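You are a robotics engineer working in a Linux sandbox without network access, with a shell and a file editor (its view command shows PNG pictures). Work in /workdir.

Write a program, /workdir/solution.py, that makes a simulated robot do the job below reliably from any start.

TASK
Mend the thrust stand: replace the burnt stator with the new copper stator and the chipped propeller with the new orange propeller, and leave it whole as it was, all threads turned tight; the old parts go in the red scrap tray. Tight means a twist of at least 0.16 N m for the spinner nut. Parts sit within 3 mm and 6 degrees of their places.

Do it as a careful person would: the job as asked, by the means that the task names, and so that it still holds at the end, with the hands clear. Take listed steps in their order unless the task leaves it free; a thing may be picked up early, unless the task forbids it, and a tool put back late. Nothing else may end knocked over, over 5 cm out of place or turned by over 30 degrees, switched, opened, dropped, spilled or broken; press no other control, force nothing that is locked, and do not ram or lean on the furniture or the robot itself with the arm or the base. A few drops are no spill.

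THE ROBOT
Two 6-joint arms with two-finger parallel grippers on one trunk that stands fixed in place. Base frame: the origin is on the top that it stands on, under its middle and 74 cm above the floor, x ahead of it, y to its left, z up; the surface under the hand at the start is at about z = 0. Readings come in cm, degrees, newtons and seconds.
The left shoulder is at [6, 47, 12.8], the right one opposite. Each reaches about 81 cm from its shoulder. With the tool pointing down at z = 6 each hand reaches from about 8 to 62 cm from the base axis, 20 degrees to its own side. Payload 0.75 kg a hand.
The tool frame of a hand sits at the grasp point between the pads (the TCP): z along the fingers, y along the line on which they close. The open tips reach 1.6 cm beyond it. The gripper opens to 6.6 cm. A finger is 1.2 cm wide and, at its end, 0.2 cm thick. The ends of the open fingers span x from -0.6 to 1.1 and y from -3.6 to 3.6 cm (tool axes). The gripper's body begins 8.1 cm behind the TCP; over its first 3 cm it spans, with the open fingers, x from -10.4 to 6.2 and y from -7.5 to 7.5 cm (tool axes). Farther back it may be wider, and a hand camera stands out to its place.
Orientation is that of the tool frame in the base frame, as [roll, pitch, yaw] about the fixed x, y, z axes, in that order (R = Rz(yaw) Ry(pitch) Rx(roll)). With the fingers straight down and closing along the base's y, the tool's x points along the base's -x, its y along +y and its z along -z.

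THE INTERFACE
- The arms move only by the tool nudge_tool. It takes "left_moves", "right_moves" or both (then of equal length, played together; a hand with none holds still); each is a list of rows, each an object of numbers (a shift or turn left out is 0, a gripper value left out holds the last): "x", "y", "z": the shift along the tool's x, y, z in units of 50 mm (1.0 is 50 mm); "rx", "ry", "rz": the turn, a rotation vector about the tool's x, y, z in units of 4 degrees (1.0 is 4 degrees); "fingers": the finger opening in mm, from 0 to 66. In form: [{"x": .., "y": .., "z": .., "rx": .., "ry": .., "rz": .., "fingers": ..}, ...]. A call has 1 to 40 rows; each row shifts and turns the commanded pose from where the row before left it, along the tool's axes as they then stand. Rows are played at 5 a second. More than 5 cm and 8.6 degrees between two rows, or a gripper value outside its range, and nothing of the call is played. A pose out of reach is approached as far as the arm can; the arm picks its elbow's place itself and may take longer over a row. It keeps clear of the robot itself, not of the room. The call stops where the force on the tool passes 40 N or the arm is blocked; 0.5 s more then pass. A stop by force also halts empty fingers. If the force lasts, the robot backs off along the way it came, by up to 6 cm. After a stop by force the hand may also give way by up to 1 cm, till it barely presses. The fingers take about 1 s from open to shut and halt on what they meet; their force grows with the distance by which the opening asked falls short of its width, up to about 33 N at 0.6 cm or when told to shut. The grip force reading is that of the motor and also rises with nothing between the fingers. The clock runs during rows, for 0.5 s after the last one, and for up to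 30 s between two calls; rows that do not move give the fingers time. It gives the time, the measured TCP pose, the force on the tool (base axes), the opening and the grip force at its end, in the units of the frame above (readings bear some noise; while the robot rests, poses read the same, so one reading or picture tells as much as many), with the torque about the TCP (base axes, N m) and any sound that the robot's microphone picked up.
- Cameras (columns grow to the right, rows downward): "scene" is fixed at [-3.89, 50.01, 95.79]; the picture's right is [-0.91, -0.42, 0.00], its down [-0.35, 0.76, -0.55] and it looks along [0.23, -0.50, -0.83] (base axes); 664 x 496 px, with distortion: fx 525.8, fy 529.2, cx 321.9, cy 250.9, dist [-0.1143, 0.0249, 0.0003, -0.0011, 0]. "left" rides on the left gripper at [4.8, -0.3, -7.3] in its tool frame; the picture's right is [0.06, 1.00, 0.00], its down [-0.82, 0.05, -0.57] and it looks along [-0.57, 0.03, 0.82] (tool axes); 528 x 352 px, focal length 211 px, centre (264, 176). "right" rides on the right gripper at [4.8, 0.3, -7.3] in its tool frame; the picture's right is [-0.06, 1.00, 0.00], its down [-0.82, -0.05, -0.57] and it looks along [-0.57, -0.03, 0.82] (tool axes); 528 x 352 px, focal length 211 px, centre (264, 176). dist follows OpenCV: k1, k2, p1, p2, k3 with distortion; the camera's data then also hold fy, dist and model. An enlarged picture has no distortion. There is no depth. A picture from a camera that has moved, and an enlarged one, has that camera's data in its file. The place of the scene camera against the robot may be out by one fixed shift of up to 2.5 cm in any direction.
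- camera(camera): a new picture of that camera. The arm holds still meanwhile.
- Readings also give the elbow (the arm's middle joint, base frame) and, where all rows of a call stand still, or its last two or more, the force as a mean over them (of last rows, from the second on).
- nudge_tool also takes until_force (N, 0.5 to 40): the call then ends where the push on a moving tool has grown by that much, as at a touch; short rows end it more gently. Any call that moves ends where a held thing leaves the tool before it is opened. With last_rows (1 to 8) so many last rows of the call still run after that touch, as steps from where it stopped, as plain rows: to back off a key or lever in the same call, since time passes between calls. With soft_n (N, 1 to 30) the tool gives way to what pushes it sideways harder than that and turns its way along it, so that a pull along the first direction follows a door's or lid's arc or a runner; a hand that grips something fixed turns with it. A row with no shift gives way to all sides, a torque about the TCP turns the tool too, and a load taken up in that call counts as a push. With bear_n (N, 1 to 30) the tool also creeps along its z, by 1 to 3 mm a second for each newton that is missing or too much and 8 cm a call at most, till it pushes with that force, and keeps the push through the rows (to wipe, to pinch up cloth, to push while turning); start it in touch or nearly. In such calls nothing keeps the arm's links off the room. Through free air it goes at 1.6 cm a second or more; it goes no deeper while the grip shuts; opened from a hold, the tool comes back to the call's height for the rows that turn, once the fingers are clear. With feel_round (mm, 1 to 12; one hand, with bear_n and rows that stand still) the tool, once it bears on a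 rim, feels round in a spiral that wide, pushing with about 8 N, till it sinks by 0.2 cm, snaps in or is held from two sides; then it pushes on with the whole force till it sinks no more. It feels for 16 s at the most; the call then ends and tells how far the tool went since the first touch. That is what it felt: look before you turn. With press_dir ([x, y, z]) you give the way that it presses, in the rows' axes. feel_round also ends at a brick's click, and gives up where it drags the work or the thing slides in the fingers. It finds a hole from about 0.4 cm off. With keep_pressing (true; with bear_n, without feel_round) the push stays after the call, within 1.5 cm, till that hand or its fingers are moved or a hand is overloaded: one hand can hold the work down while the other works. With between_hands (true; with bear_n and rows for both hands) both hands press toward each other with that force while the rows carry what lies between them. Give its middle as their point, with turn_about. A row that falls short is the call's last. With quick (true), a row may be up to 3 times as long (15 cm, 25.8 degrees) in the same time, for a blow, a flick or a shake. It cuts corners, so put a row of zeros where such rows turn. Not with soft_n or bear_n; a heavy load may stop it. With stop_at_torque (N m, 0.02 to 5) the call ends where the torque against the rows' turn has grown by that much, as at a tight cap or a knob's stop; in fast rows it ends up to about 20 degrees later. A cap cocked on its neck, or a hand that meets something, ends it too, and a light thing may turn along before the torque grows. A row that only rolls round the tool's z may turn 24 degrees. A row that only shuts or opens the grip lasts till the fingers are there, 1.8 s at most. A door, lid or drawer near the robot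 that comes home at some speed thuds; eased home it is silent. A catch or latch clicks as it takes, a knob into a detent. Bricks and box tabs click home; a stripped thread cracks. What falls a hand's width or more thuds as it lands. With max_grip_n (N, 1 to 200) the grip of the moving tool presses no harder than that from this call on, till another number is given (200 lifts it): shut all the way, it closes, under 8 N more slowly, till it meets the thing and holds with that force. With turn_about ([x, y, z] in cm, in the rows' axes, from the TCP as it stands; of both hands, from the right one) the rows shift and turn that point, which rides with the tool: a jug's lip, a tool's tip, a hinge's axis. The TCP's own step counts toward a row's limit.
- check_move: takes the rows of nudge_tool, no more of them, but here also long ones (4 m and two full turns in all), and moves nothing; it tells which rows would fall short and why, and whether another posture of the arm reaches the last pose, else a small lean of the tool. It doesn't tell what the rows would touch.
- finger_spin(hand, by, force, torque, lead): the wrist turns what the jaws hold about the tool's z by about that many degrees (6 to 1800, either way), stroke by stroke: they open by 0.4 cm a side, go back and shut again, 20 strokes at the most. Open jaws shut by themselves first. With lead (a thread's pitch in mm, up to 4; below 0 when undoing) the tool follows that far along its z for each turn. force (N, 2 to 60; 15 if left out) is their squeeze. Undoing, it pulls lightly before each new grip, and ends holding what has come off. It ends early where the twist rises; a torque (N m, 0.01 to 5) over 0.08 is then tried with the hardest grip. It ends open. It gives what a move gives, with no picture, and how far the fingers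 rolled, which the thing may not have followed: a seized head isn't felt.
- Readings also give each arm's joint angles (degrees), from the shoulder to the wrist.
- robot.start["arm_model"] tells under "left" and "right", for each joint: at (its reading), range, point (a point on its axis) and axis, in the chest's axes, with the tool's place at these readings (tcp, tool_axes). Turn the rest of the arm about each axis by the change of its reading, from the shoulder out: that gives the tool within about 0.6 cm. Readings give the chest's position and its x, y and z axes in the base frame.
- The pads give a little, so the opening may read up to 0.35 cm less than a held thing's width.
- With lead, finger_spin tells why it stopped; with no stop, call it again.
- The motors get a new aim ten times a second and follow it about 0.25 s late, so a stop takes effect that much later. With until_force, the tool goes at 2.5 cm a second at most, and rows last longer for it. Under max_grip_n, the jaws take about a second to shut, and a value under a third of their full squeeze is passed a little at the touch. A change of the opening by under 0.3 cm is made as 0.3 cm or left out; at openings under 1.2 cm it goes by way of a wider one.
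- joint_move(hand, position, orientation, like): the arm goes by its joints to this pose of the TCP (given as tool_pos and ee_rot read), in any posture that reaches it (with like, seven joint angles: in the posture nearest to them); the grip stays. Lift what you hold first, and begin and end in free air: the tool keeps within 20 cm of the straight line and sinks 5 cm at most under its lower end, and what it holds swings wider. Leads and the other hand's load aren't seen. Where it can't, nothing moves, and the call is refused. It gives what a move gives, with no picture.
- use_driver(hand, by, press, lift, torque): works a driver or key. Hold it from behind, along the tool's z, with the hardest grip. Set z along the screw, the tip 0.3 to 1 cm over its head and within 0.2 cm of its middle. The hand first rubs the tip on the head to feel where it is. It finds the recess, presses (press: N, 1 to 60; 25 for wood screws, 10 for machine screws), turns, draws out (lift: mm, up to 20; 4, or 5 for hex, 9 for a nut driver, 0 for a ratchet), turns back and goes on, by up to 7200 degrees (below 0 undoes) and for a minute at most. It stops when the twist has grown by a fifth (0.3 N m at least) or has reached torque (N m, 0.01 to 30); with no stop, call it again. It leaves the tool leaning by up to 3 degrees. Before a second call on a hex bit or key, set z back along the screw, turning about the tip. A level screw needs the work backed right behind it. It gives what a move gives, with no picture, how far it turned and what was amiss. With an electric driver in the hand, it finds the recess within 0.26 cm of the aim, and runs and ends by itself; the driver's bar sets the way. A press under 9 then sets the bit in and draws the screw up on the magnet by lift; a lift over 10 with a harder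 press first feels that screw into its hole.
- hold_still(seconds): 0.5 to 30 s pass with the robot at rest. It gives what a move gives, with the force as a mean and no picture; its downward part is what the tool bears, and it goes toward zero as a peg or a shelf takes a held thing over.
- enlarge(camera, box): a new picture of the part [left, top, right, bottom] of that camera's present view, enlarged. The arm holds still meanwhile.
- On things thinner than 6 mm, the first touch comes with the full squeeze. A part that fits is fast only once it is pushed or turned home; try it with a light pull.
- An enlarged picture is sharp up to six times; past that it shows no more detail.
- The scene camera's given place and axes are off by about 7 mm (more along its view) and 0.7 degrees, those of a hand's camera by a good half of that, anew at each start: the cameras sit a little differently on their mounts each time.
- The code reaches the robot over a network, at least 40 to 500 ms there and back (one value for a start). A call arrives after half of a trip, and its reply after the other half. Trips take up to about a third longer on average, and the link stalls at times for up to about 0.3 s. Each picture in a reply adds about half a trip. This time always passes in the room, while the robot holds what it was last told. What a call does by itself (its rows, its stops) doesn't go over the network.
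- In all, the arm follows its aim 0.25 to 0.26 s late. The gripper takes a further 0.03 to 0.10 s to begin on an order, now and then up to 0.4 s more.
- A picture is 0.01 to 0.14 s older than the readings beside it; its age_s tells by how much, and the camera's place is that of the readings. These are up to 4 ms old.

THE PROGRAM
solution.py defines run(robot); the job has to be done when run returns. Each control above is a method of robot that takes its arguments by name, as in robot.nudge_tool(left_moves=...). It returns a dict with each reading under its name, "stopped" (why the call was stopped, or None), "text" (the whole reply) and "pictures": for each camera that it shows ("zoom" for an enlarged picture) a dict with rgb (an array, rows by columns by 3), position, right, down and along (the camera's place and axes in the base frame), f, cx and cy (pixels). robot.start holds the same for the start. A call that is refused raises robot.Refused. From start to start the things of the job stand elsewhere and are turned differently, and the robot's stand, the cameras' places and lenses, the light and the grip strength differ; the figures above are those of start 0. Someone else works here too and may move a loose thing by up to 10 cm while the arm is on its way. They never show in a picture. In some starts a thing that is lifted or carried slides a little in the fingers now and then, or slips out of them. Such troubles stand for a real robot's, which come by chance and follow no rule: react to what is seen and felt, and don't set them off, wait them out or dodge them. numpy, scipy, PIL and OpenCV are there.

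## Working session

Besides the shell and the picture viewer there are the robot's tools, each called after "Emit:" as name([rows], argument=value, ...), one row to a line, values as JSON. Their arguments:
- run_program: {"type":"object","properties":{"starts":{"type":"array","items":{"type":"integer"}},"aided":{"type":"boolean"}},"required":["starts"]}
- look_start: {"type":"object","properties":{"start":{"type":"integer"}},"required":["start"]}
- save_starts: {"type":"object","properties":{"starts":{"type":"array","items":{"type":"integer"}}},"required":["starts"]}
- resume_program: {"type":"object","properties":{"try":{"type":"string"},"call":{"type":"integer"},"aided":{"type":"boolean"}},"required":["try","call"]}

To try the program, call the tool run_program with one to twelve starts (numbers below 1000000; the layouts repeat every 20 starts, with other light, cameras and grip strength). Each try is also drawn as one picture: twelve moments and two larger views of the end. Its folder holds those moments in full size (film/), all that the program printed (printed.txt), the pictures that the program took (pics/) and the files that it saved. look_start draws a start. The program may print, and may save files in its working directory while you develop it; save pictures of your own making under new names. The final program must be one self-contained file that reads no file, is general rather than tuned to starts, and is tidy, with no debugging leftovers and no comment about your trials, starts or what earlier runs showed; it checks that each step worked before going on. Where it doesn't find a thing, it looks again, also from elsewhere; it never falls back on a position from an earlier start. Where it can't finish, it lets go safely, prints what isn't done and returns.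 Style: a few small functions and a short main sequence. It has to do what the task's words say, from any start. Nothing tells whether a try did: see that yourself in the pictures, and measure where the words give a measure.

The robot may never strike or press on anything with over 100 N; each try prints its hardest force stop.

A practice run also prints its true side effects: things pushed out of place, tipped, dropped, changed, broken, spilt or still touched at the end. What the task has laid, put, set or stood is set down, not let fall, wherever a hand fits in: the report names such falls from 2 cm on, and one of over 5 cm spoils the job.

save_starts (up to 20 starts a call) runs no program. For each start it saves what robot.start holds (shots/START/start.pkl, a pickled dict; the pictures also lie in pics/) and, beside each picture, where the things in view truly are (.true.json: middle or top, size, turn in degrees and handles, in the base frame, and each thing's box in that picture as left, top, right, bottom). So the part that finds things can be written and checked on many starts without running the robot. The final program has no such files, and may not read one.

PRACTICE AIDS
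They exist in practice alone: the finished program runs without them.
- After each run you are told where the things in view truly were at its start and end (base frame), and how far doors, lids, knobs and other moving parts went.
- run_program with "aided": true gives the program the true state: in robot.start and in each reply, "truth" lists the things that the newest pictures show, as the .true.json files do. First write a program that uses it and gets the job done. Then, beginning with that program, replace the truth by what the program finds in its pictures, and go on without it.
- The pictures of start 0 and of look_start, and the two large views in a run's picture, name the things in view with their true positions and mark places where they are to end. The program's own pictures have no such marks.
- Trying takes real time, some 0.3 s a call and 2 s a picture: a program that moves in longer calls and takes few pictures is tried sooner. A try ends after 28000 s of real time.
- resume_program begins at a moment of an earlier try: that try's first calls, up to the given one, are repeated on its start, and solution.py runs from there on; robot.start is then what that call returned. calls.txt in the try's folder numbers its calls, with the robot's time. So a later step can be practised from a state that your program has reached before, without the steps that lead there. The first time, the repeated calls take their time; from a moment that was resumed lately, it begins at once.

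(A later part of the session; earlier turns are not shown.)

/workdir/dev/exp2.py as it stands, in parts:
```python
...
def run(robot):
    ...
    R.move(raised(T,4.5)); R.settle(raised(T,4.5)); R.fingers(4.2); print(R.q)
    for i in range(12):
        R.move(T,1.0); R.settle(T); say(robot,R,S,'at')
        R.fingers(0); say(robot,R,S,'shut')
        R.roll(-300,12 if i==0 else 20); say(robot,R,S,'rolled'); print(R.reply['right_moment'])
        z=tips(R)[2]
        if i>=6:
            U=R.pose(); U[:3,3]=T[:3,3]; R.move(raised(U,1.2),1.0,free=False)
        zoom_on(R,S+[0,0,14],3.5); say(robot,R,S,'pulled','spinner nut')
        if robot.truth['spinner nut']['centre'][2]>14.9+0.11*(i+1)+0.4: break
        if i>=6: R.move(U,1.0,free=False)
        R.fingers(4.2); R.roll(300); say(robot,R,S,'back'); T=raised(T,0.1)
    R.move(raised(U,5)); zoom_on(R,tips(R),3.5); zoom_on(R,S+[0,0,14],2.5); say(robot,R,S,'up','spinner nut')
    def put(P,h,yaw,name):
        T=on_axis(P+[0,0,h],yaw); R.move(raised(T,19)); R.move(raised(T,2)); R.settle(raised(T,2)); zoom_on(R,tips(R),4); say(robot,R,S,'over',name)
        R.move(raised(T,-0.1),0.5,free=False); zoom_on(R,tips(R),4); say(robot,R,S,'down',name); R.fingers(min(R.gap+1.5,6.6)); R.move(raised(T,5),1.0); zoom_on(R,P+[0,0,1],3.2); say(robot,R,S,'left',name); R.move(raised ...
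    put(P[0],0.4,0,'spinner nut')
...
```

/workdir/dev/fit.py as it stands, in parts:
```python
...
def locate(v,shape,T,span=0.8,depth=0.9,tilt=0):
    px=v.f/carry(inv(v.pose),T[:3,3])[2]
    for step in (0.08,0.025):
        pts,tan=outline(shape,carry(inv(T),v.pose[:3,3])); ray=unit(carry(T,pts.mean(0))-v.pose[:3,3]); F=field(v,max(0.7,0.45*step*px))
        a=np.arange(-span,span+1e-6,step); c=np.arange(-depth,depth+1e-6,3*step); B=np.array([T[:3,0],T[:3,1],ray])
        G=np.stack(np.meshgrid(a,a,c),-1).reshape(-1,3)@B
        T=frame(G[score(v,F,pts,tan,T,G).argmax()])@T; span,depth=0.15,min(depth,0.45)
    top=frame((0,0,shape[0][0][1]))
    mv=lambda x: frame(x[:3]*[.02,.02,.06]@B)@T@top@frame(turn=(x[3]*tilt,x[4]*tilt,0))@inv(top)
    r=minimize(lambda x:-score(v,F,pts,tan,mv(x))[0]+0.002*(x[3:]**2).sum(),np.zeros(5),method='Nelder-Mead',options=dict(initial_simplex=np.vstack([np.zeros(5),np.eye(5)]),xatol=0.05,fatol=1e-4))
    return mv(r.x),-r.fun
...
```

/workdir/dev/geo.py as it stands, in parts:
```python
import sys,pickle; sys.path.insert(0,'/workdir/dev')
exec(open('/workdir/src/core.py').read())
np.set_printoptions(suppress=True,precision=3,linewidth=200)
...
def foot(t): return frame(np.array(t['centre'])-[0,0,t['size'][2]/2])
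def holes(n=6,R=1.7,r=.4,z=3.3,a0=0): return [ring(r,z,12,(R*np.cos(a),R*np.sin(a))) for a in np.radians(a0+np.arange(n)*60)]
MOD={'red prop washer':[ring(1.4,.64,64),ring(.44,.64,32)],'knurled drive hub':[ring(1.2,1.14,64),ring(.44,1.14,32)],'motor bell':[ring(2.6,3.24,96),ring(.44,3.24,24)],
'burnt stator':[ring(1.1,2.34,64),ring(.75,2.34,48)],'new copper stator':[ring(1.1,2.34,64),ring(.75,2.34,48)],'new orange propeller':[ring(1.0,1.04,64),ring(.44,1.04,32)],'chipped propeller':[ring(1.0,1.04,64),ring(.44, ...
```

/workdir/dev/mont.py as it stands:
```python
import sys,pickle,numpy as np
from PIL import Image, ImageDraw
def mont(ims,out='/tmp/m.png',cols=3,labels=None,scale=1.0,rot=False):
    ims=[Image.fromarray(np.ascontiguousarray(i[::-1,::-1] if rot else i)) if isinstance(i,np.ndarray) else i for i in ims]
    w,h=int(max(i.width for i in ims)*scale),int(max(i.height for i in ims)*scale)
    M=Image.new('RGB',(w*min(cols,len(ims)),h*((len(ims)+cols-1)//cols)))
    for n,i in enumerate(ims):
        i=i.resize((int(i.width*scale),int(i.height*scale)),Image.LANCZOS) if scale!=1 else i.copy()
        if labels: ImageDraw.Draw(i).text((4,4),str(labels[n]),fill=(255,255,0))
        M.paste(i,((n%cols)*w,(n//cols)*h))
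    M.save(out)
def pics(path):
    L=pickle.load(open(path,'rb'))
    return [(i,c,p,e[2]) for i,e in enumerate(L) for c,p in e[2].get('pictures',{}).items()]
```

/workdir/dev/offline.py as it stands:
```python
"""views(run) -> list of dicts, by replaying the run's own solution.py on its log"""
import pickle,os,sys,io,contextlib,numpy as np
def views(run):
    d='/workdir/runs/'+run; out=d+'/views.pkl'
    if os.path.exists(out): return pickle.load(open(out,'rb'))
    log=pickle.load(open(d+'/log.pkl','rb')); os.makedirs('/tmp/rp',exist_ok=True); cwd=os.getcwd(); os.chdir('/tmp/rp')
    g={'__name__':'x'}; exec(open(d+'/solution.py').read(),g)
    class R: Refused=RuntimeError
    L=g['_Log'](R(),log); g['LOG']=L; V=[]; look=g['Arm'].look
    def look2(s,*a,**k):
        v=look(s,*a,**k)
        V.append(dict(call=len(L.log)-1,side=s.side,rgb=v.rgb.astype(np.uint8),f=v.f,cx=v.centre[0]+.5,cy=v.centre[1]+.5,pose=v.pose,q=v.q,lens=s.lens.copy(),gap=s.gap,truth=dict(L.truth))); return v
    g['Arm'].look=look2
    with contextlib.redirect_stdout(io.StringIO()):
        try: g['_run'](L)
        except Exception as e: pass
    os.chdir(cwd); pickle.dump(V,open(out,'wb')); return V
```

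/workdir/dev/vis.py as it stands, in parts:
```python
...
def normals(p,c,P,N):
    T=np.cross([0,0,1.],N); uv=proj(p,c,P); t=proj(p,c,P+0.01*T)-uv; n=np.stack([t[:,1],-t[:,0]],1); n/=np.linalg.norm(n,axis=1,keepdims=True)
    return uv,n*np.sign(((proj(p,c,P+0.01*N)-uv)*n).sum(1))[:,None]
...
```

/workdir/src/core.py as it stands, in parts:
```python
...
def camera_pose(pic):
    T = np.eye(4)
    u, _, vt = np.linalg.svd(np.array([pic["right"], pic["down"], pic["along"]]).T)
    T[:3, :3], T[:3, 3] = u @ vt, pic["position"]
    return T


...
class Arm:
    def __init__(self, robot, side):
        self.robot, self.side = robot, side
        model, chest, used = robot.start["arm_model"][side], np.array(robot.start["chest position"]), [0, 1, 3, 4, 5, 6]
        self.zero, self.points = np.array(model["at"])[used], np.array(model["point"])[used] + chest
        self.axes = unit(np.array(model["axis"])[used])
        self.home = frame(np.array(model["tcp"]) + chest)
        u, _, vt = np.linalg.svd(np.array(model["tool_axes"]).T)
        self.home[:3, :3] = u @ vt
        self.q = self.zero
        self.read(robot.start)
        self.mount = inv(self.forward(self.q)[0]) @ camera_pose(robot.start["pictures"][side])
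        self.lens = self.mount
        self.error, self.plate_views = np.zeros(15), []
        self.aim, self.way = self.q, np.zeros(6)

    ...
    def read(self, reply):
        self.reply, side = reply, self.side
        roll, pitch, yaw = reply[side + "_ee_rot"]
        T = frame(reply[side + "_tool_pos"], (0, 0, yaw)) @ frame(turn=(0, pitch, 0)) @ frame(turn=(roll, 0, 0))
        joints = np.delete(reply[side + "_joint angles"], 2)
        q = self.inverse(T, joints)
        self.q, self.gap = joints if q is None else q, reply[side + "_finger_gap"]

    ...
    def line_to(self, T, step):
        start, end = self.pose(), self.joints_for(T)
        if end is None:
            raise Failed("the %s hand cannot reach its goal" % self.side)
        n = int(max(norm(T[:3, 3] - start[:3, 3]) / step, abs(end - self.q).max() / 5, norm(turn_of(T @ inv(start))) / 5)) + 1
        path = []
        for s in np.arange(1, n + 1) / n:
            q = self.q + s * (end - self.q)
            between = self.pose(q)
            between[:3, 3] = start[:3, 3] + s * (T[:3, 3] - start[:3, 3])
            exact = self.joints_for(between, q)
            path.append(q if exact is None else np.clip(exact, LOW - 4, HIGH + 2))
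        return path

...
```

View /tmp/m.png

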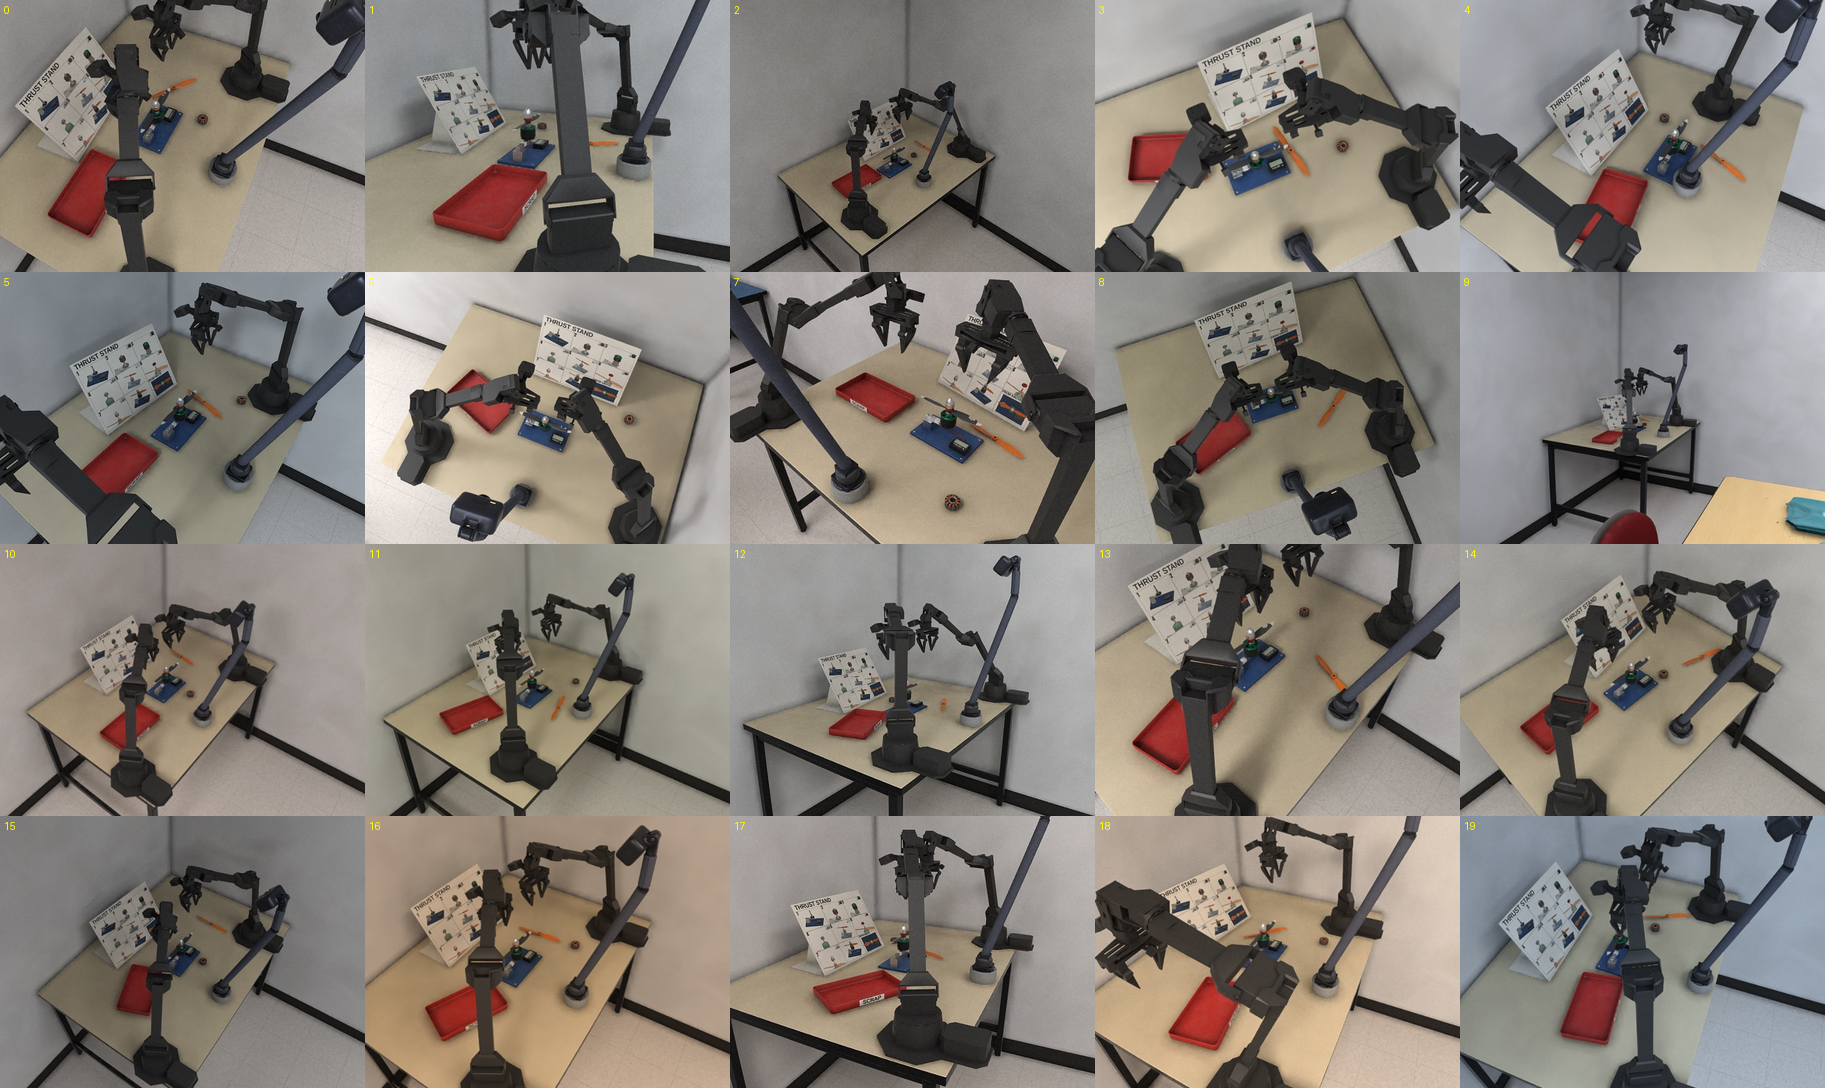

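```bash
cd /workdir && cp src/core.py dev/core_v1.py && sed -i "s#/workdir/src/core.py#/workdir/dev/core_v1.py#" dev/geo.py && rm src/core.py && cat > src/a_base.py <<'E'
"""Mends the thrust stand: takes its stack apart, swaps stator and propeller, and builds it up again.

Lengths are in cm and angles in degrees. A pose is a 4 x 4 matrix; that of a part lies in the middle of its foot.
"""
from dataclasses import dataclass, replace
from itertools import product
from typing import Callable

import cv2
import numpy as np
from numpy.linalg import inv, norm
from scipy.optimize import least_squares, minimize


class Failed(Exception):
    """A step cannot be done."""


class Slipped(Failed):
    """A part is no longer in the fingers."""


# ---------------------------------------------------------------- geometry

def frame(shift=(0, 0, 0), turn=(0, 0, 0)):
    T = np.eye(4)
    T[:3, :3], T[:3, 3] = cv2.Rodrigues(np.radians(np.array(turn, float)))[0], shift
    return T


def turned(yaw):
    return frame(turn=(0, 0, yaw))


def raised(T, dz):
    return frame((0, 0, dz)) @ T


def turn_of(T):
    return np.degrees(cv2.Rodrigues(np.ascontiguousarray(T[:3, :3]))[0].ravel())


def heading(v):
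    return np.degrees(np.arctan2(v[1], v[0]))


def carry(T, points):
    return np.asarray(points, float) @ T[:3, :3].T + T[:3, 3]


def unit(v):
    return v / (norm(v, axis=-1, keepdims=True) + 1e-9)


def apart(A, B):
    """Distance between two poses as seen from above."""
    return norm(A[:2, 3] - B[:2, 3])


def pose_of(position, *axes):
    u, _, vt = np.linalg.svd(np.transpose(axes))
    T = frame(position)
    T[:3, :3] = u @ vt
    return T


# ---------------------------------------------------------------- colours

def ratio(rgb, a, b):
    return np.log((rgb[..., a] + 8) / (rgb[..., b] + 8))


def blue(rgb):
    return (ratio(rgb, 2, 0) > 0.45) & (ratio(rgb, 2, 1) > 0.15)


def green(rgb):
    return (ratio(rgb, 1, 0) > 0.4) & (ratio(rgb, 1, 2) > 0.05)


def red(rgb):
    return (ratio(rgb, 0, 1) > 0.55) & (ratio(rgb, 1, 2) < 0.3)


def orange(rgb):
    return (ratio(rgb, 0, 1) > 0.25) & (ratio(rgb, 1, 2) > 0.35)


def grey(rgb):
    return (abs(ratio(rgb, 0, 1)) < 0.3) & (abs(ratio(rgb, 1, 2)) < 0.35)


def dark(rgb):
    return grey(rgb) & (rgb.max(-1) < 110)


def bare(rgb):
    """The pixels of a picture that show the empty table: wide, even patches of its beige."""
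    smooth = cv2.GaussianBlur(np.log(rgb + 12), (0, 0), 1.0)
    even = np.hypot(*np.gradient(smooth, axis=(0, 1))).max(-1) < 0.025
    tint = np.dstack([ratio(rgb, 0, 1), ratio(rgb, 1, 2)])
    beige = even & grey(rgb) & (rgb.max(-1) > 80) & (tint.sum(-1) > 0.05)
    if beige.sum() < 1000:
        return np.zeros_like(beige)
    usual = np.median(tint[beige], axis=0)
    _, labels, stats, _ = cv2.connectedComponentsWithStats((even & (rgb.max(-1) > 60)).astype(np.uint8), connectivity=4)
    wide = [i for i in np.flatnonzero(stats[:, 4] > 400) if i and norm(np.median(tint[labels == i], axis=0) - usual) < 0.06]
    return np.isin(labels, wide) & (norm(cv2.blur(tint, (3, 3)) - usual, axis=-1) < 0.14)


# ---------------------------------------------------------------- shapes

ALL, NEAR, FAR = (-180, 180), (-70, 70), (110, 250)  # arcs of a rim, counted from the side that faces the camera
PLATE = np.array([6.5, 10.5, 0.7])  # half width, half length and height of the stand's plate
TRAY = np.array([8.5, 14.0, 0.4])  # half width, half length and floor height of the tray
SHAFT_TOP = 14.2
SHAFT_RIMS = [(0.29, SHAFT_TOP, ALL), (0.4, 14.0, ALL)]
MOUNT_RIMS = [(2.39, 6.54, ALL), (2.39, 6.03, NEAR)]
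THREAD_TOP, PITCH = 14.0, 0.125


def joined(curves):
    return [np.vstack(c) for c in zip(*curves)]


def segment(a, b, n):
    a, b = np.array(a, float), np.array(b, float)
    return np.linspace(a, b, n + 2)[1:-1], np.tile(b - a, (n, 1))


def rim_outline(rims, eye):
    """Points and tangents of rims (radius, height, arc) round the z axis, for a camera at eye."""
    curves = []
    for r, z, (first, last) in rims:
        a = np.radians(heading(eye) + np.linspace(first, last, int((last - first) / 15 * (1 + r)), endpoint=False))
        curves.append((np.c_[r * np.cos(a), r * np.sin(a), z + 0 * a], np.c_[-np.sin(a), np.cos(a), 0 * a]))
    return joined(curves)


def dome_outline(eye):
    """The far contour of the spinner nut's dome."""
    t = np.sin(np.linspace(0, 1.5, 300))
    r, z = 1.327 * (1 - t ** 1.9) ** 0.6, 1.39 + 2.01 * t
    a = np.radians(np.linspace(95, 265, 48))
    facing = np.gradient(z) * (norm(eye[:2]) * np.cos(a)[:, None] - r) - np.gradient(r) * (eye[2] - z)
    k, a = (facing > 0).argmax(1), a + np.radians(heading(eye))
    points = np.c_[r[k] * np.cos(a), r[k] * np.sin(a), z[k]]
    return points, np.gradient(points, axis=0)


def plate_outline(eye):
    corners = PLATE * [(1, 1, 1), (-1, 1, 1), (-1, -1, 1), (1, -1, 1), (1, 1, 1)]
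    sides = []
    for a, b in zip(corners, corners[1:]):
        drop = [0, 0, PLATE[2] * (np.cross(b - a, eye - a)[2] < 0)]
        sides.append(segment(a - drop, b - drop, 50))
    return joined(sides)


def finger_outline(gap):
    corners = np.array([(1.09, 0.84, 0.18), (0.79, 0.18, 1.68), (0.79, 0, 1.68), (-0.19, 0, 1.65), (-1.11, 0.25, -0.85)])
    curves = []
    for s in (-1, 1):
        p = (corners + [0, gap / 2, 0]) * [1, s, 1]
        curves += [segment(*(p[i], p[i + 1])[::s], 12) for i in (0, 2, 3)]
    return joined(curves)


def bored(radius, height, bore, foot=True):
    """The rims of a chamfered disc with a hole."""
    rims = [(radius, height - 0.06, ALL), (radius - 0.06, height, NEAR), (bore, height - 0.06, ALL), (bore + 0.06, height, FAR)]
    return rims + [(radius, 0.06, NEAR)] * foot


@dataclass(eq=False)
class Part:
    name: str
    seat: float  # height of its foot on the stand
    height: float
    width: float  # where the fingers take it
    grip: float  # height of the fingertips over its foot
    rims: list
    colour: Callable
    face: float  # a radius at which its top shows that colour
    fold: int = 0  # how often its looks repeat in a turn; 0 if it is plain
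    marks: tuple = ()  # the radii at which that shows
    blade: float = 0.0  # how far it reaches along its x
    hollow: float = 0.0  # how far over its foot the hole for the shaft begins
    domed: bool = False

    def outline(self, eye):
        return joined([rim_outline(self.rims, eye)] + ([dome_outline(eye)] if self.domed else []))

    def spine(self, pose):
        """Points along the part as it lies at a pose."""
        return carry(pose, [(x, 0, self.height) for x in np.linspace(-self.blade, self.blade, int(self.blade) * 2 + 1)])


NUT = Part("spinner nut", 13.2, 3.4, 2.8, 0.45, [(1.395, 1.37, (-80, 80)), (1.327, 1.39, (-80, 80)), (1.39, 0.05, NEAR)], grey, 0.3, domed=True)
WASHER = Part("red prop washer", 12.4, 0.7, 2.8, 0.2, bored(1.392, 0.7, 0.44), red, 0.9)
OLD_PROP = Part("chipped propeller", 11.3, 1.1, 2.0, 0.35, bored(0.994, 1.1, 0.44), dark, 0.75, 2, (4, 5, 6, 7, 8), blade=11.4)
HUB = Part("knurled drive hub", 10.1, 1.2, 2.4, 0.3, bored(1.193, 1.2, 0.44), grey, 0.8)
BELL = Part("motor bell", 6.8, 3.3, 5.2, 1.6, bored(2.585, 3.3, 0.44, False), green, 1.0, 6, (1.55, 1.7, 1.85), hollow=2.9)
OLD_STATOR = Part("burnt stator", 6.6, 2.4, 4.2, 1.0, bored(1.093, 2.4, 0.745, False), dark, 1.5, 12)
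NEW_PROP = replace(OLD_PROP, name="new orange propeller", colour=orange)
NEW_STATOR = replace(OLD_STATOR, name="new copper stator", colour=orange, marks=(1.4, 1.55, 1.7))


# ---------------------------------------------------------------- pictures

class View:
    """A picture of a hand camera, with the joint angles and the camera's pose at which it was taken."""

    def __init__(self, picture, q, pose):
        self.rgb, self.q, self.pose = picture["rgb"].astype(np.float32), q, pose
        self.f, self.centre = picture["f"], np.array([picture["cx"], picture["cy"]]) - 0.5

    def project(self, points, pose=None):
        d = carry(inv(self.pose if pose is None else pose), points)
        return self.centre + self.f * d[..., :2] / np.maximum(d[..., 2:], 1e-3)

    def sample(self, uv, image=None):
        uv, image = uv.astype(np.float32), self.rgb if image is None else image.astype(np.float32)
        return cv2.remap(image, uv[..., 0], uv[..., 1], cv2.INTER_LINEAR)

    def shows(self, mask, points):
        """Whether a mask over the picture is set at these points of the room (rows by columns by 3)."""
        return self.sample(self.project(points), mask) > 0.5

    def edges(self, points, tangents, reach, test, pose):
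        """The strongest edges that pass a colour test across an outline: its points, their pixels and the normals."""
        uv = self.project(points, pose)
        t = unit(self.project(points + 0.01 * tangents, pose) - uv)
        normal = np.stack([-t[:, 1], t[:, 0]], 1)
        s = np.arange(-reach - 3, reach + 3.01, 0.5)
        across = uv[:, None] + normal[:, None] * s[:, None]
        line, within = self.sample(across), self.sample(across, np.ones(self.rgb.shape[:2])) > 0.99
        inner, outer = line[:, :-12], line[:, 12:]
        slope = ((line[:, 7:-5] - line[:, 5:-7]) * unit(outer - inner)).sum(-1)
        score = slope * (test(inner, outer) & within[:, :-12] & within[:, 12:])
        i, k = np.arange(len(uv)), np.clip(score.argmax(1), 1, score.shape[1] - 2)
        a, b, c = slope[i, k - 1], slope[i, k], slope[i, k + 1]
        ok = (score[i, k] > 8) & (b >= a) & (b >= c)
        found = uv + normal * (s[k + 6] + 0.25 * (a - c) / np.minimum(a - 2 * b + c, -1e-6))[:, None]
        return points[ok], found[ok], normal[ok]

    def misfit(self, edges, pose):
        points, found, normal = edges
        return ((self.project(points, pose) - found) * normal).sum(1)

    def fit_camera(self, pose, outline, test, spread):
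        """The camera's pose that lays an outline on the picture's edges, and those edges (None if it does not fit)."""
        x = np.zeros(6)
        moved = lambda x: pose @ frame(x[:3], x[3:])
        for reach in (40, 25, 12, 6, 3, 2):
            edges = self.edges(*outline(moved(x)[:3, 3]), reach, test, moved(x))
            x = least_squares(lambda x: np.r_[self.misfit(edges, moved(x)), 0.5 * x / spread], x, loss="cauchy", f_scale=reach / 4).x
        fits = len(edges[0]) >= 45 and np.median(abs(self.misfit(edges, moved(x)))) < 0.5
        return moved(x), edges if fits else None

    def edge_field(self, sigma):
        """The edges' directions as doubled angles, each weighted by how much it stands out from its surroundings."""
        gy, gx = np.gradient(cv2.GaussianBlur(self.rgb, (0, 0), sigma) * sigma, axis=(0, 1))
        xx, yy, xy = (gx * gx).sum(-1), (gy * gy).sum(-1), (gx * gy).sum(-1)
        around = xx + yy + 2 * cv2.GaussianBlur(xx + yy, (0, 0), 2 * sigma + 2) + 6
        return (1.6 * np.dstack([xx - yy, 2 * xy]) / around[..., None]).astype(np.float32)

    def agreement(self, field, curve, pose, shifts=np.zeros((1, 3))):
        """How well an outline at a pose follows the picture's edges, for each shift of it."""
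        points = carry(pose, curve[0])
        t = unit(self.project(carry(pose, curve[0] + 0.01 * unit(curve[1]))) - self.project(points))
        expected = np.c_[t[:, 1] ** 2 - t[:, 0] ** 2, -2 * t[:, 0] * t[:, 1]]
        return (self.sample(self.project(points + shifts[:, None]), field) * expected).sum(-1).mean(1)

    def locate(self, outline, pose, span, depth=0.7, tilt=0.0):
        """The pose near a guess at which an outline fits best, and a score; tilt is how far it may well lean."""
        pixels = self.f / norm(pose[:3, 3] - self.pose[:3, 3])
        for step in (max(0.08, span / 20), 0.025):
            curve = outline(carry(inv(pose), self.pose[:3, 3]))
            middle = frame(curve[0].mean(0))
            axes = np.array([pose[:3, 0], pose[:3, 1], 3 * unit((pose @ middle)[:3, 3] - self.pose[:3, 3])])
            field, across = self.edge_field(max(0.7, 0.45 * step * pixels)), np.arange(-span, span + 0.01, step)
            shifts = np.array(list(product(across, across, np.arange(-depth / 3, depth / 3 + 0.01, step)))) @ axes
            pose = frame(shifts[self.agreement(field, curve, pose, shifts).argmax()]) @ pose
            span, depth = 2 * step, min(depth, 0.45)
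        moved = lambda x: frame(0.02 * x[:3] @ axes) @ pose @ middle @ frame(turn=(*x[3:] * tilt, 0)) @ inv(middle)
        cost = lambda x: 0.002 * x[3:] @ x[3:] - self.agreement(field, curve, moved(x))[0]
        best = minimize(cost, np.zeros(5), method="Nelder-Mead", options=dict(initial_simplex=np.eye(6, 5, -1), xatol=0.05))
        return moved(best.x), -best.fun

    def circles(self, colour, pose, radii, z):
        """Where circles round a pose show a colour: the share of the radii, for each degree."""
        a = np.radians(np.arange(360))
        points = np.array([np.c_[r * np.cos(a), r * np.sin(a), z + 0 * a] for r in radii])
        return self.shows(colour(self.rgb), carry(pose, points)).mean(0)

    def twist(self, part, pose):
        """By how much a part is turned against a pose, as far as its looks tell."""
        share = self.circles(part.colour, pose, part.marks, part.height - (0.55 if part.blade else 0.05))
        return np.angle(share @ np.exp(1j * part.fold * np.radians(np.arange(360))), deg=True) / part.fold

    def recognise(self, part, pose, span, depth=0.7, tilt=0.0):
        """The pose of a part near a guess, or None if neither shape nor colour bear it out."""
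        pose, score = self.locate(part.outline, pose, span, depth, tilt)
        coloured = self.circles(part.colour, pose, [part.face], part.height - 0.05).mean()
        return pose if score > 0.36 and coloured > 0.35 else None
E
cat > src/b_arm.py <<'E'


# ---------------------------------------------------------------- the arms

TIP = np.array([0.25, 0.0, 1.65])  # the middle between the fingertips, in the tool frame
PLAY = np.array([0.15, 0.9, 0.45, 0.2, 0.25, 0.25])  # how far each joint trails its command
LOW, HIGH = np.array([-170, -70, 27, -120, 15, -168]), np.array([170, 66, 168, 120, 122, 168])
CRUISE = 18.5  # height of the fingertips on their way
POLE = np.array([(4.5 - 0.33 * z, 0, z) for z in range(9, 60, 2)])  # the middle of the robot's trunk


def tool_at(tips, yaw, lean=0.0):
    """The tool's pose with the fingertips at a point; the camera looks along yaw and the fingers lean that way."""
    return frame(tips, (0, 0, yaw)) @ frame(turn=(0, 180 - lean, 0)) @ frame(-TIP)


class Arm:
    """An arm with its camera. Its poses are true ones, as far as calibrate has found the errors of the readings."""

    def __init__(self, robot, side):
        self.robot, self.side = robot, side
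        model, chest, used = robot.start["arm_model"][side], np.array(robot.start["chest position"]), [0, 1, 3, 4, 5, 6]
        self.zero, self.points = np.array(model["at"])[used], np.array(model["point"])[used] + chest
        self.axes, self.shoulder = unit(np.array(model["axis"])[used]), self.points[1]
        self.home = pose_of(model["tcp"] + chest, *model["tool_axes"])
        self.read(robot.start)
        self.aim, self.way = self.q, np.zeros(6)
        self.mount = self.lens = inv(self.forward(self.q)[0]) @ self.stated(robot.start["pictures"][side])
        self.error, self.plate_views = np.zeros(15), []
        self.part = self.held = None

    @staticmethod
    def stated(picture):
        return pose_of(picture["position"], picture["right"], picture["down"], picture["along"])

    def forward(self, q):
        """The tool's pose as it is read at these joint angles, and its Jacobian."""
        T, axes, points = np.eye(4), [], []
        for axis, point, angle in zip(self.axes, self.points, q - self.zero):
            axes.append(T[:3, :3] @ axis)
            points.append(carry(T, point))
            joint = frame(turn=axis * angle)
            joint[:3, 3] = point - joint[:3, :3] @ point
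            T = T @ joint
        T = T @ self.home
        return T, np.vstack([np.radians(np.cross(axes, T[:3, 3] - points)).T, np.transpose(axes)])

    def inverse(self, T, q):
        for _ in range(25):
            now, J = self.forward(q)
            miss = np.r_[T[:3, 3] - now[:3, 3], turn_of(T @ inv(now))]
            if abs(miss).max() < 1e-3:
                return (q + 180) % 360 - 180
            step = np.linalg.solve(J.T @ J + 1e-5 * np.eye(6), J.T @ miss)
            q = q + step / max(1, abs(step[:5]).max() / 20)
        return None

    def read(self, reply):
        roll, pitch, yaw = reply[self.side + "_ee_rot"]
        T = frame(reply[self.side + "_tool_pos"], (0, 0, yaw)) @ frame(turn=(0, pitch, 0)) @ frame(turn=(roll, 0, 0))
        joints = np.delete(reply[self.side + "_joint angles"], 2)
        q = self.inverse(T, joints)
        self.q, self.gap, self.reply = joints if q is None else q, reply[self.side + "_finger_gap"], reply

    def camera_at(self, q, error=None):
        """The camera's true pose; the error holds offsets of the joints, of the arm's foot and of the camera's mount."""
        e = self.error if error is None else error
        return frame(e[6:9]) @ self.forward(q + e[:6])[0] @ self.lens @ frame(e[9:12], e[12:])

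    def pose(self, q=None):
        return self.camera_at(self.q if q is None else q) @ inv(self.lens)

    def joints_for(self, T, near=None):
        e = self.error
        if near is None:
            out = T[:3, 3] - self.shoulder
            waist = heading(out) * np.sign(self.axes[0, 2])
            near = np.array([waist, 15, 80, 0, 85, heading(out) * -np.sign(self.shoulder[1]) + 0.0])
        q = self.inverse(frame(-e[6:9]) @ T @ self.lens @ inv(self.lens @ frame(e[9:12], e[12:])), near)
        return None if q is None else q - e[:6]

    def reach(self, T):
        """The joint angles for a pose, or None if it is out of reach."""
        q = self.joints_for(T) if norm(carry(T, (0, 0, -20)) - self.shoulder) < 63 else None
        return q if q is not None and (q > LOW).all() and (q < HIGH).all() else None

    def gate(self, T):
        """A pose lifted to the height for travelling, and drawn towards the shoulder as far as the reach demands."""
        tips = carry(T, TIP)
        back, up = unit((self.shoulder - tips) * [1, 1, 0]), [0, 0, max(0, CRUISE - tips[2])]
        for d in sorted(range(-8, 30), key=abs):
            if self.reach(frame(d * back + up) @ T) is not None:
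                return frame(d * back + up) @ T
        raise Failed("the %s hand cannot get over a place" % self.side)

    def nudge(self, rows, **options):
        """Plays rows and tells whether they ran to their end."""
        self.read(self.robot.nudge_tool(**{self.side + "_moves": rows}, **options))
        if self.reply["stopped"]:
            self.aim, self.way = self.q, np.zeros(6)
        if self.part and self.gap < self.part.width - 0.6:
            part, self.part = self.part, None
            raise Slipped("the %s has slipped from the fingers" % part.name)
        return not self.reply["stopped"]

    def line_to(self, T, step):
        start, end = self.pose(), self.joints_for(T)
        if end is None:
            raise Failed("the %s hand cannot reach its goal" % self.side)
        end[5] += 360 * np.round((self.q[5] - end[5]) / 360) * (abs(end[5]) > HIGH[5] - 8 and abs(end[5] - self.q[5]) > 340)
        n = int(max(norm(T[:3, 3] - start[:3, 3]) / step, abs(end - self.q).max() / 5, norm(turn_of(T @ inv(start))) / 5)) + 1
        path = []
        for s in np.arange(1, n + 1) / n:
            q = self.q + s * (end - self.q)
            between = self.pose(q)
            between[:3, 3] = start[:3, 3] + s * (T[:3, 3] - start[:3, 3])
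            exact = self.joints_for(between, q)
            path.append(q if exact is None else np.clip(exact, LOW - 4, HIGH + 3))
        return path

    def move(self, T, step=2.0, free=True):
        """Goes straight to a pose, each joint led by its play. Through free air, what it falls short is made up next time."""
        rows, last, path = [], self.q, self.line_to(T, step)
        for q in path:
            self.way = np.where(abs(q - last) > 0.03, np.sign(q - last), self.way)
            aim = q + PLAY * self.way
            row = inv(self.forward(self.aim)[0]) @ self.forward(aim)[0]
            rows += self.rows_for(row)
            self.aim, last = aim, q
        done = all(self.nudge(rows[i:i + 40]) for i in range(0, len(rows), 40))
        if done and free:
            self.aim = self.aim - np.clip(path[-1] - self.q, -1, 1)
        return done

    @staticmethod
    def rows_for(step):
        """The rows for a step of the tool: one, or as many as the limits of a row demand."""
        n = int(max(norm(step[:3, 3]) / 4.8, norm(turn_of(step)) / 8.3)) + 1
        knots = [frame(step[:3, 3] * i / n, turn_of(step) * i / n) for i in range(n + 1)]
        steps = [inv(a) @ b for a, b in zip(knots, knots[1:])]
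        return [dict(zip(("x", "y", "z", "rx", "ry", "rz"), np.r_[s[:3, 3] / 5, turn_of(s) / 4].tolist())) for s in steps]

    def settle(self, T, within=0.1, tries=8):
        for _ in range(tries):
            self.move(T, 1.0)
            if norm((self.pose() - T)[:3, 3] * [1, 1, 0.7]) < within:
                return True
        return False

    def travel(self, T):
        """Goes up, across and down to a pose; near the trunk it turns only where it has swung clear of it."""
        start, end = self.gate(self.pose()), self.gate(T)
        stops = [start, end, T]
        line = np.linspace(start[:3, 3], end[:3, 3], 21)
        away = (line - POLE[5]) * [1, 1, 0]
        if norm(away, axis=1).min() < 18 and (apart(start, end) > 8 or norm(turn_of(start @ inv(end))) > 30):
            via = line[10] + unit(away[10]) * max(0, 22 - norm(away[10]))
            stops[1:1] = [self.gate(frame(via - S[:3, 3]) @ S) for S in (start, end)]
        if apart(self.pose(), T) < 1.5 and norm(turn_of(self.pose() @ inv(T))) < 10:
            stops = [T]
        for stop in stops:
            if stop is T or norm((self.pose() - stop)[:3, 3]) > 0.7 or norm(turn_of(self.pose() @ inv(stop))) > 3:
                if not (self.move(stop) or self.move(stop)):
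                    raise Failed("the %s hand is stopped on its way: %s" % (self.side, self.reply["stopped"]))

    def roll(self, to, pace=20, **options):
        """Turns the last joint alone to an angle, by pace degrees a row."""
        angle = to - self.aim[5]
        n = int(abs(angle) / pace) + 1
        self.aim = np.r_[self.aim[:5], to]
        rows = [{"rz": float(angle / n / 4)}] * n
        return all(self.nudge(rows[i:i + 40], **options) for i in range(0, n, 40))

    def fingers(self, gap):
        self.part = None
        self.nudge([{"fingers": float(np.clip(10 * gap, 0, 66))}, {}]) or self.nudge([{"fingers": float(np.clip(10 * gap, 0, 66))}, {}])

    def shut_on(self, part):
        """Shuts the fingers and tells whether they have met something as wide as the part."""
        self.fingers(0)
        self.part = part if -0.5 < self.gap - part.width < 0.25 else None
        return self.part is part

    def look(self, points=None, margin=0.0):
        """A view of all that the camera sees, or enlarged so as to show these points with a margin round them."""
        if points is None:
            picture = self.robot.camera(camera=self.side)["pictures"][self.side]
        else:
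            whole = View(self.robot.start["pictures"][self.side], self.q, self.camera_at(self.q))
            size = np.array(whole.rgb.shape[1::-1])
            uv = np.clip(whole.project(points), 0, size)
            pad = margin * whole.f / max(3, carry(inv(whole.pose), points)[:, 2].mean())
            half = size * np.clip(((np.ptp(uv, axis=0) / 2 + pad) / size).max(), 1 / 12, 1 / 2)
            middle = np.clip((uv.min(0) + uv.max(0)) / 2, half, size - half)
            box = np.r_[middle - half, middle + half].round().astype(int).tolist()
            picture = self.robot.enlarge(camera=self.side, box=box)["pictures"]["zoom"]
        q = self.inverse(self.stated(picture) @ inv(self.mount), self.q)
        q = self.q if q is None else q
        return View(picture, q, self.camera_at(q))

    def look_at(self, part, pose, margin):
        return self.look(carry(pose, part.outline(carry(inv(pose), self.camera_at(self.q)[:3, 3]))[0]), margin)

    def find_fingers(self):
        """Learns from the fingers' outline how the camera truly sits on the hand; tells whether it has."""
        self.fingers(4.4)
        outline = finger_outline(self.gap)
        view = self.look(carry(self.pose(), outline[0]), 1.0)
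        against_light = lambda inner, outer: (inner.max(-1) < 90) & (outer.max(-1) > inner.max(-1) + 35)
        lens, edges = view.fit_camera(self.mount, lambda eye: outline, against_light, np.repeat([0.5, 0.15], 3))
        self.lens = self.lens if edges is None else lens
        self.fingers(6.6)
        return edges is not None

    def calibrate(self, view, seen, stand, loose):
        """Fits the errors of the readings to one more view of the stand's plate, which it shows near the pose seen.

        Returns the stand's pose, which is fitted along with them if loose."""
        against_table = lambda inner, outer: blue(inner) & grey(outer) & (ratio(outer, 2, 0) < 0.15) & (outer[..., 0] > inner[..., 0] + 25)
        edges = view.fit_camera(inv(seen) @ view.pose, plate_outline, against_table, np.repeat([1.0, 3.0], 3))[1]
        if edges is None:
            return stand
        self.plate_views.append((view, edges))
        spread = np.r_[1 if loose else 2, 1, 1, 3, 3, 3, [0.5 if loose else 2] * 2, 1, [0.1] * 3, [0.3] * 3, [10 if loose else 1e-3] * 3]
        moved = lambda x: stand @ frame((*x[15:17], 0), (0, 0, x[17]))
        misfit = lambda x: np.concatenate([v.misfit(e, inv(moved(x)) @ self.camera_at(v.q, x[:15])) for v, e in self.plate_views] + [x / spread])
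        x = least_squares(misfit, np.r_[self.error, 0, 0, 0], loss="soft_l1", x_scale=spread, max_nfev=25).x
        self.error = x[:15]
        return moved(x)
E
python3 - <<'E'
import sys,pickle
exec(open('/workdir/src/a_base.py').read()+open('/workdir/src/b_arm.py').read())
np.set_printoptions(suppress=True,precision=1,linewidth=200)
class R: start=pickle.load(open('/workdir/shots/0/start.pkl','rb'))
for side in ('left','right'):
    A=Arm(R,side)
    for yaw in (-60,0,60):
        T=tool_at((30,A.shoulder[1]/2,10),yaw); print(side,yaw,heading(T[:3,3]-A.shoulder),A.joints_for(T))
E
```

```text
left -60 -44.51079313603625 [ 44.5   0.1 111.8  -0.   68.2 -15.5]
left 0 -44.1001402850956 [ 44.1  -0.  111.9   0.   68.2  44. ]
left 60 -43.983099947558394 [ 44.   -0.5 112.4   0.   68.  103.9]
right -60 43.983099947558394 [ 44.   -0.5 112.5   0.   68.  103.9]
right 0 44.1001402850956 [ 44.1  -0.  111.9   0.   68.1  44. ]
right 60 44.51079313603625 [ 44.5   0.1 111.8  -0.   68.2 -15.5]
```

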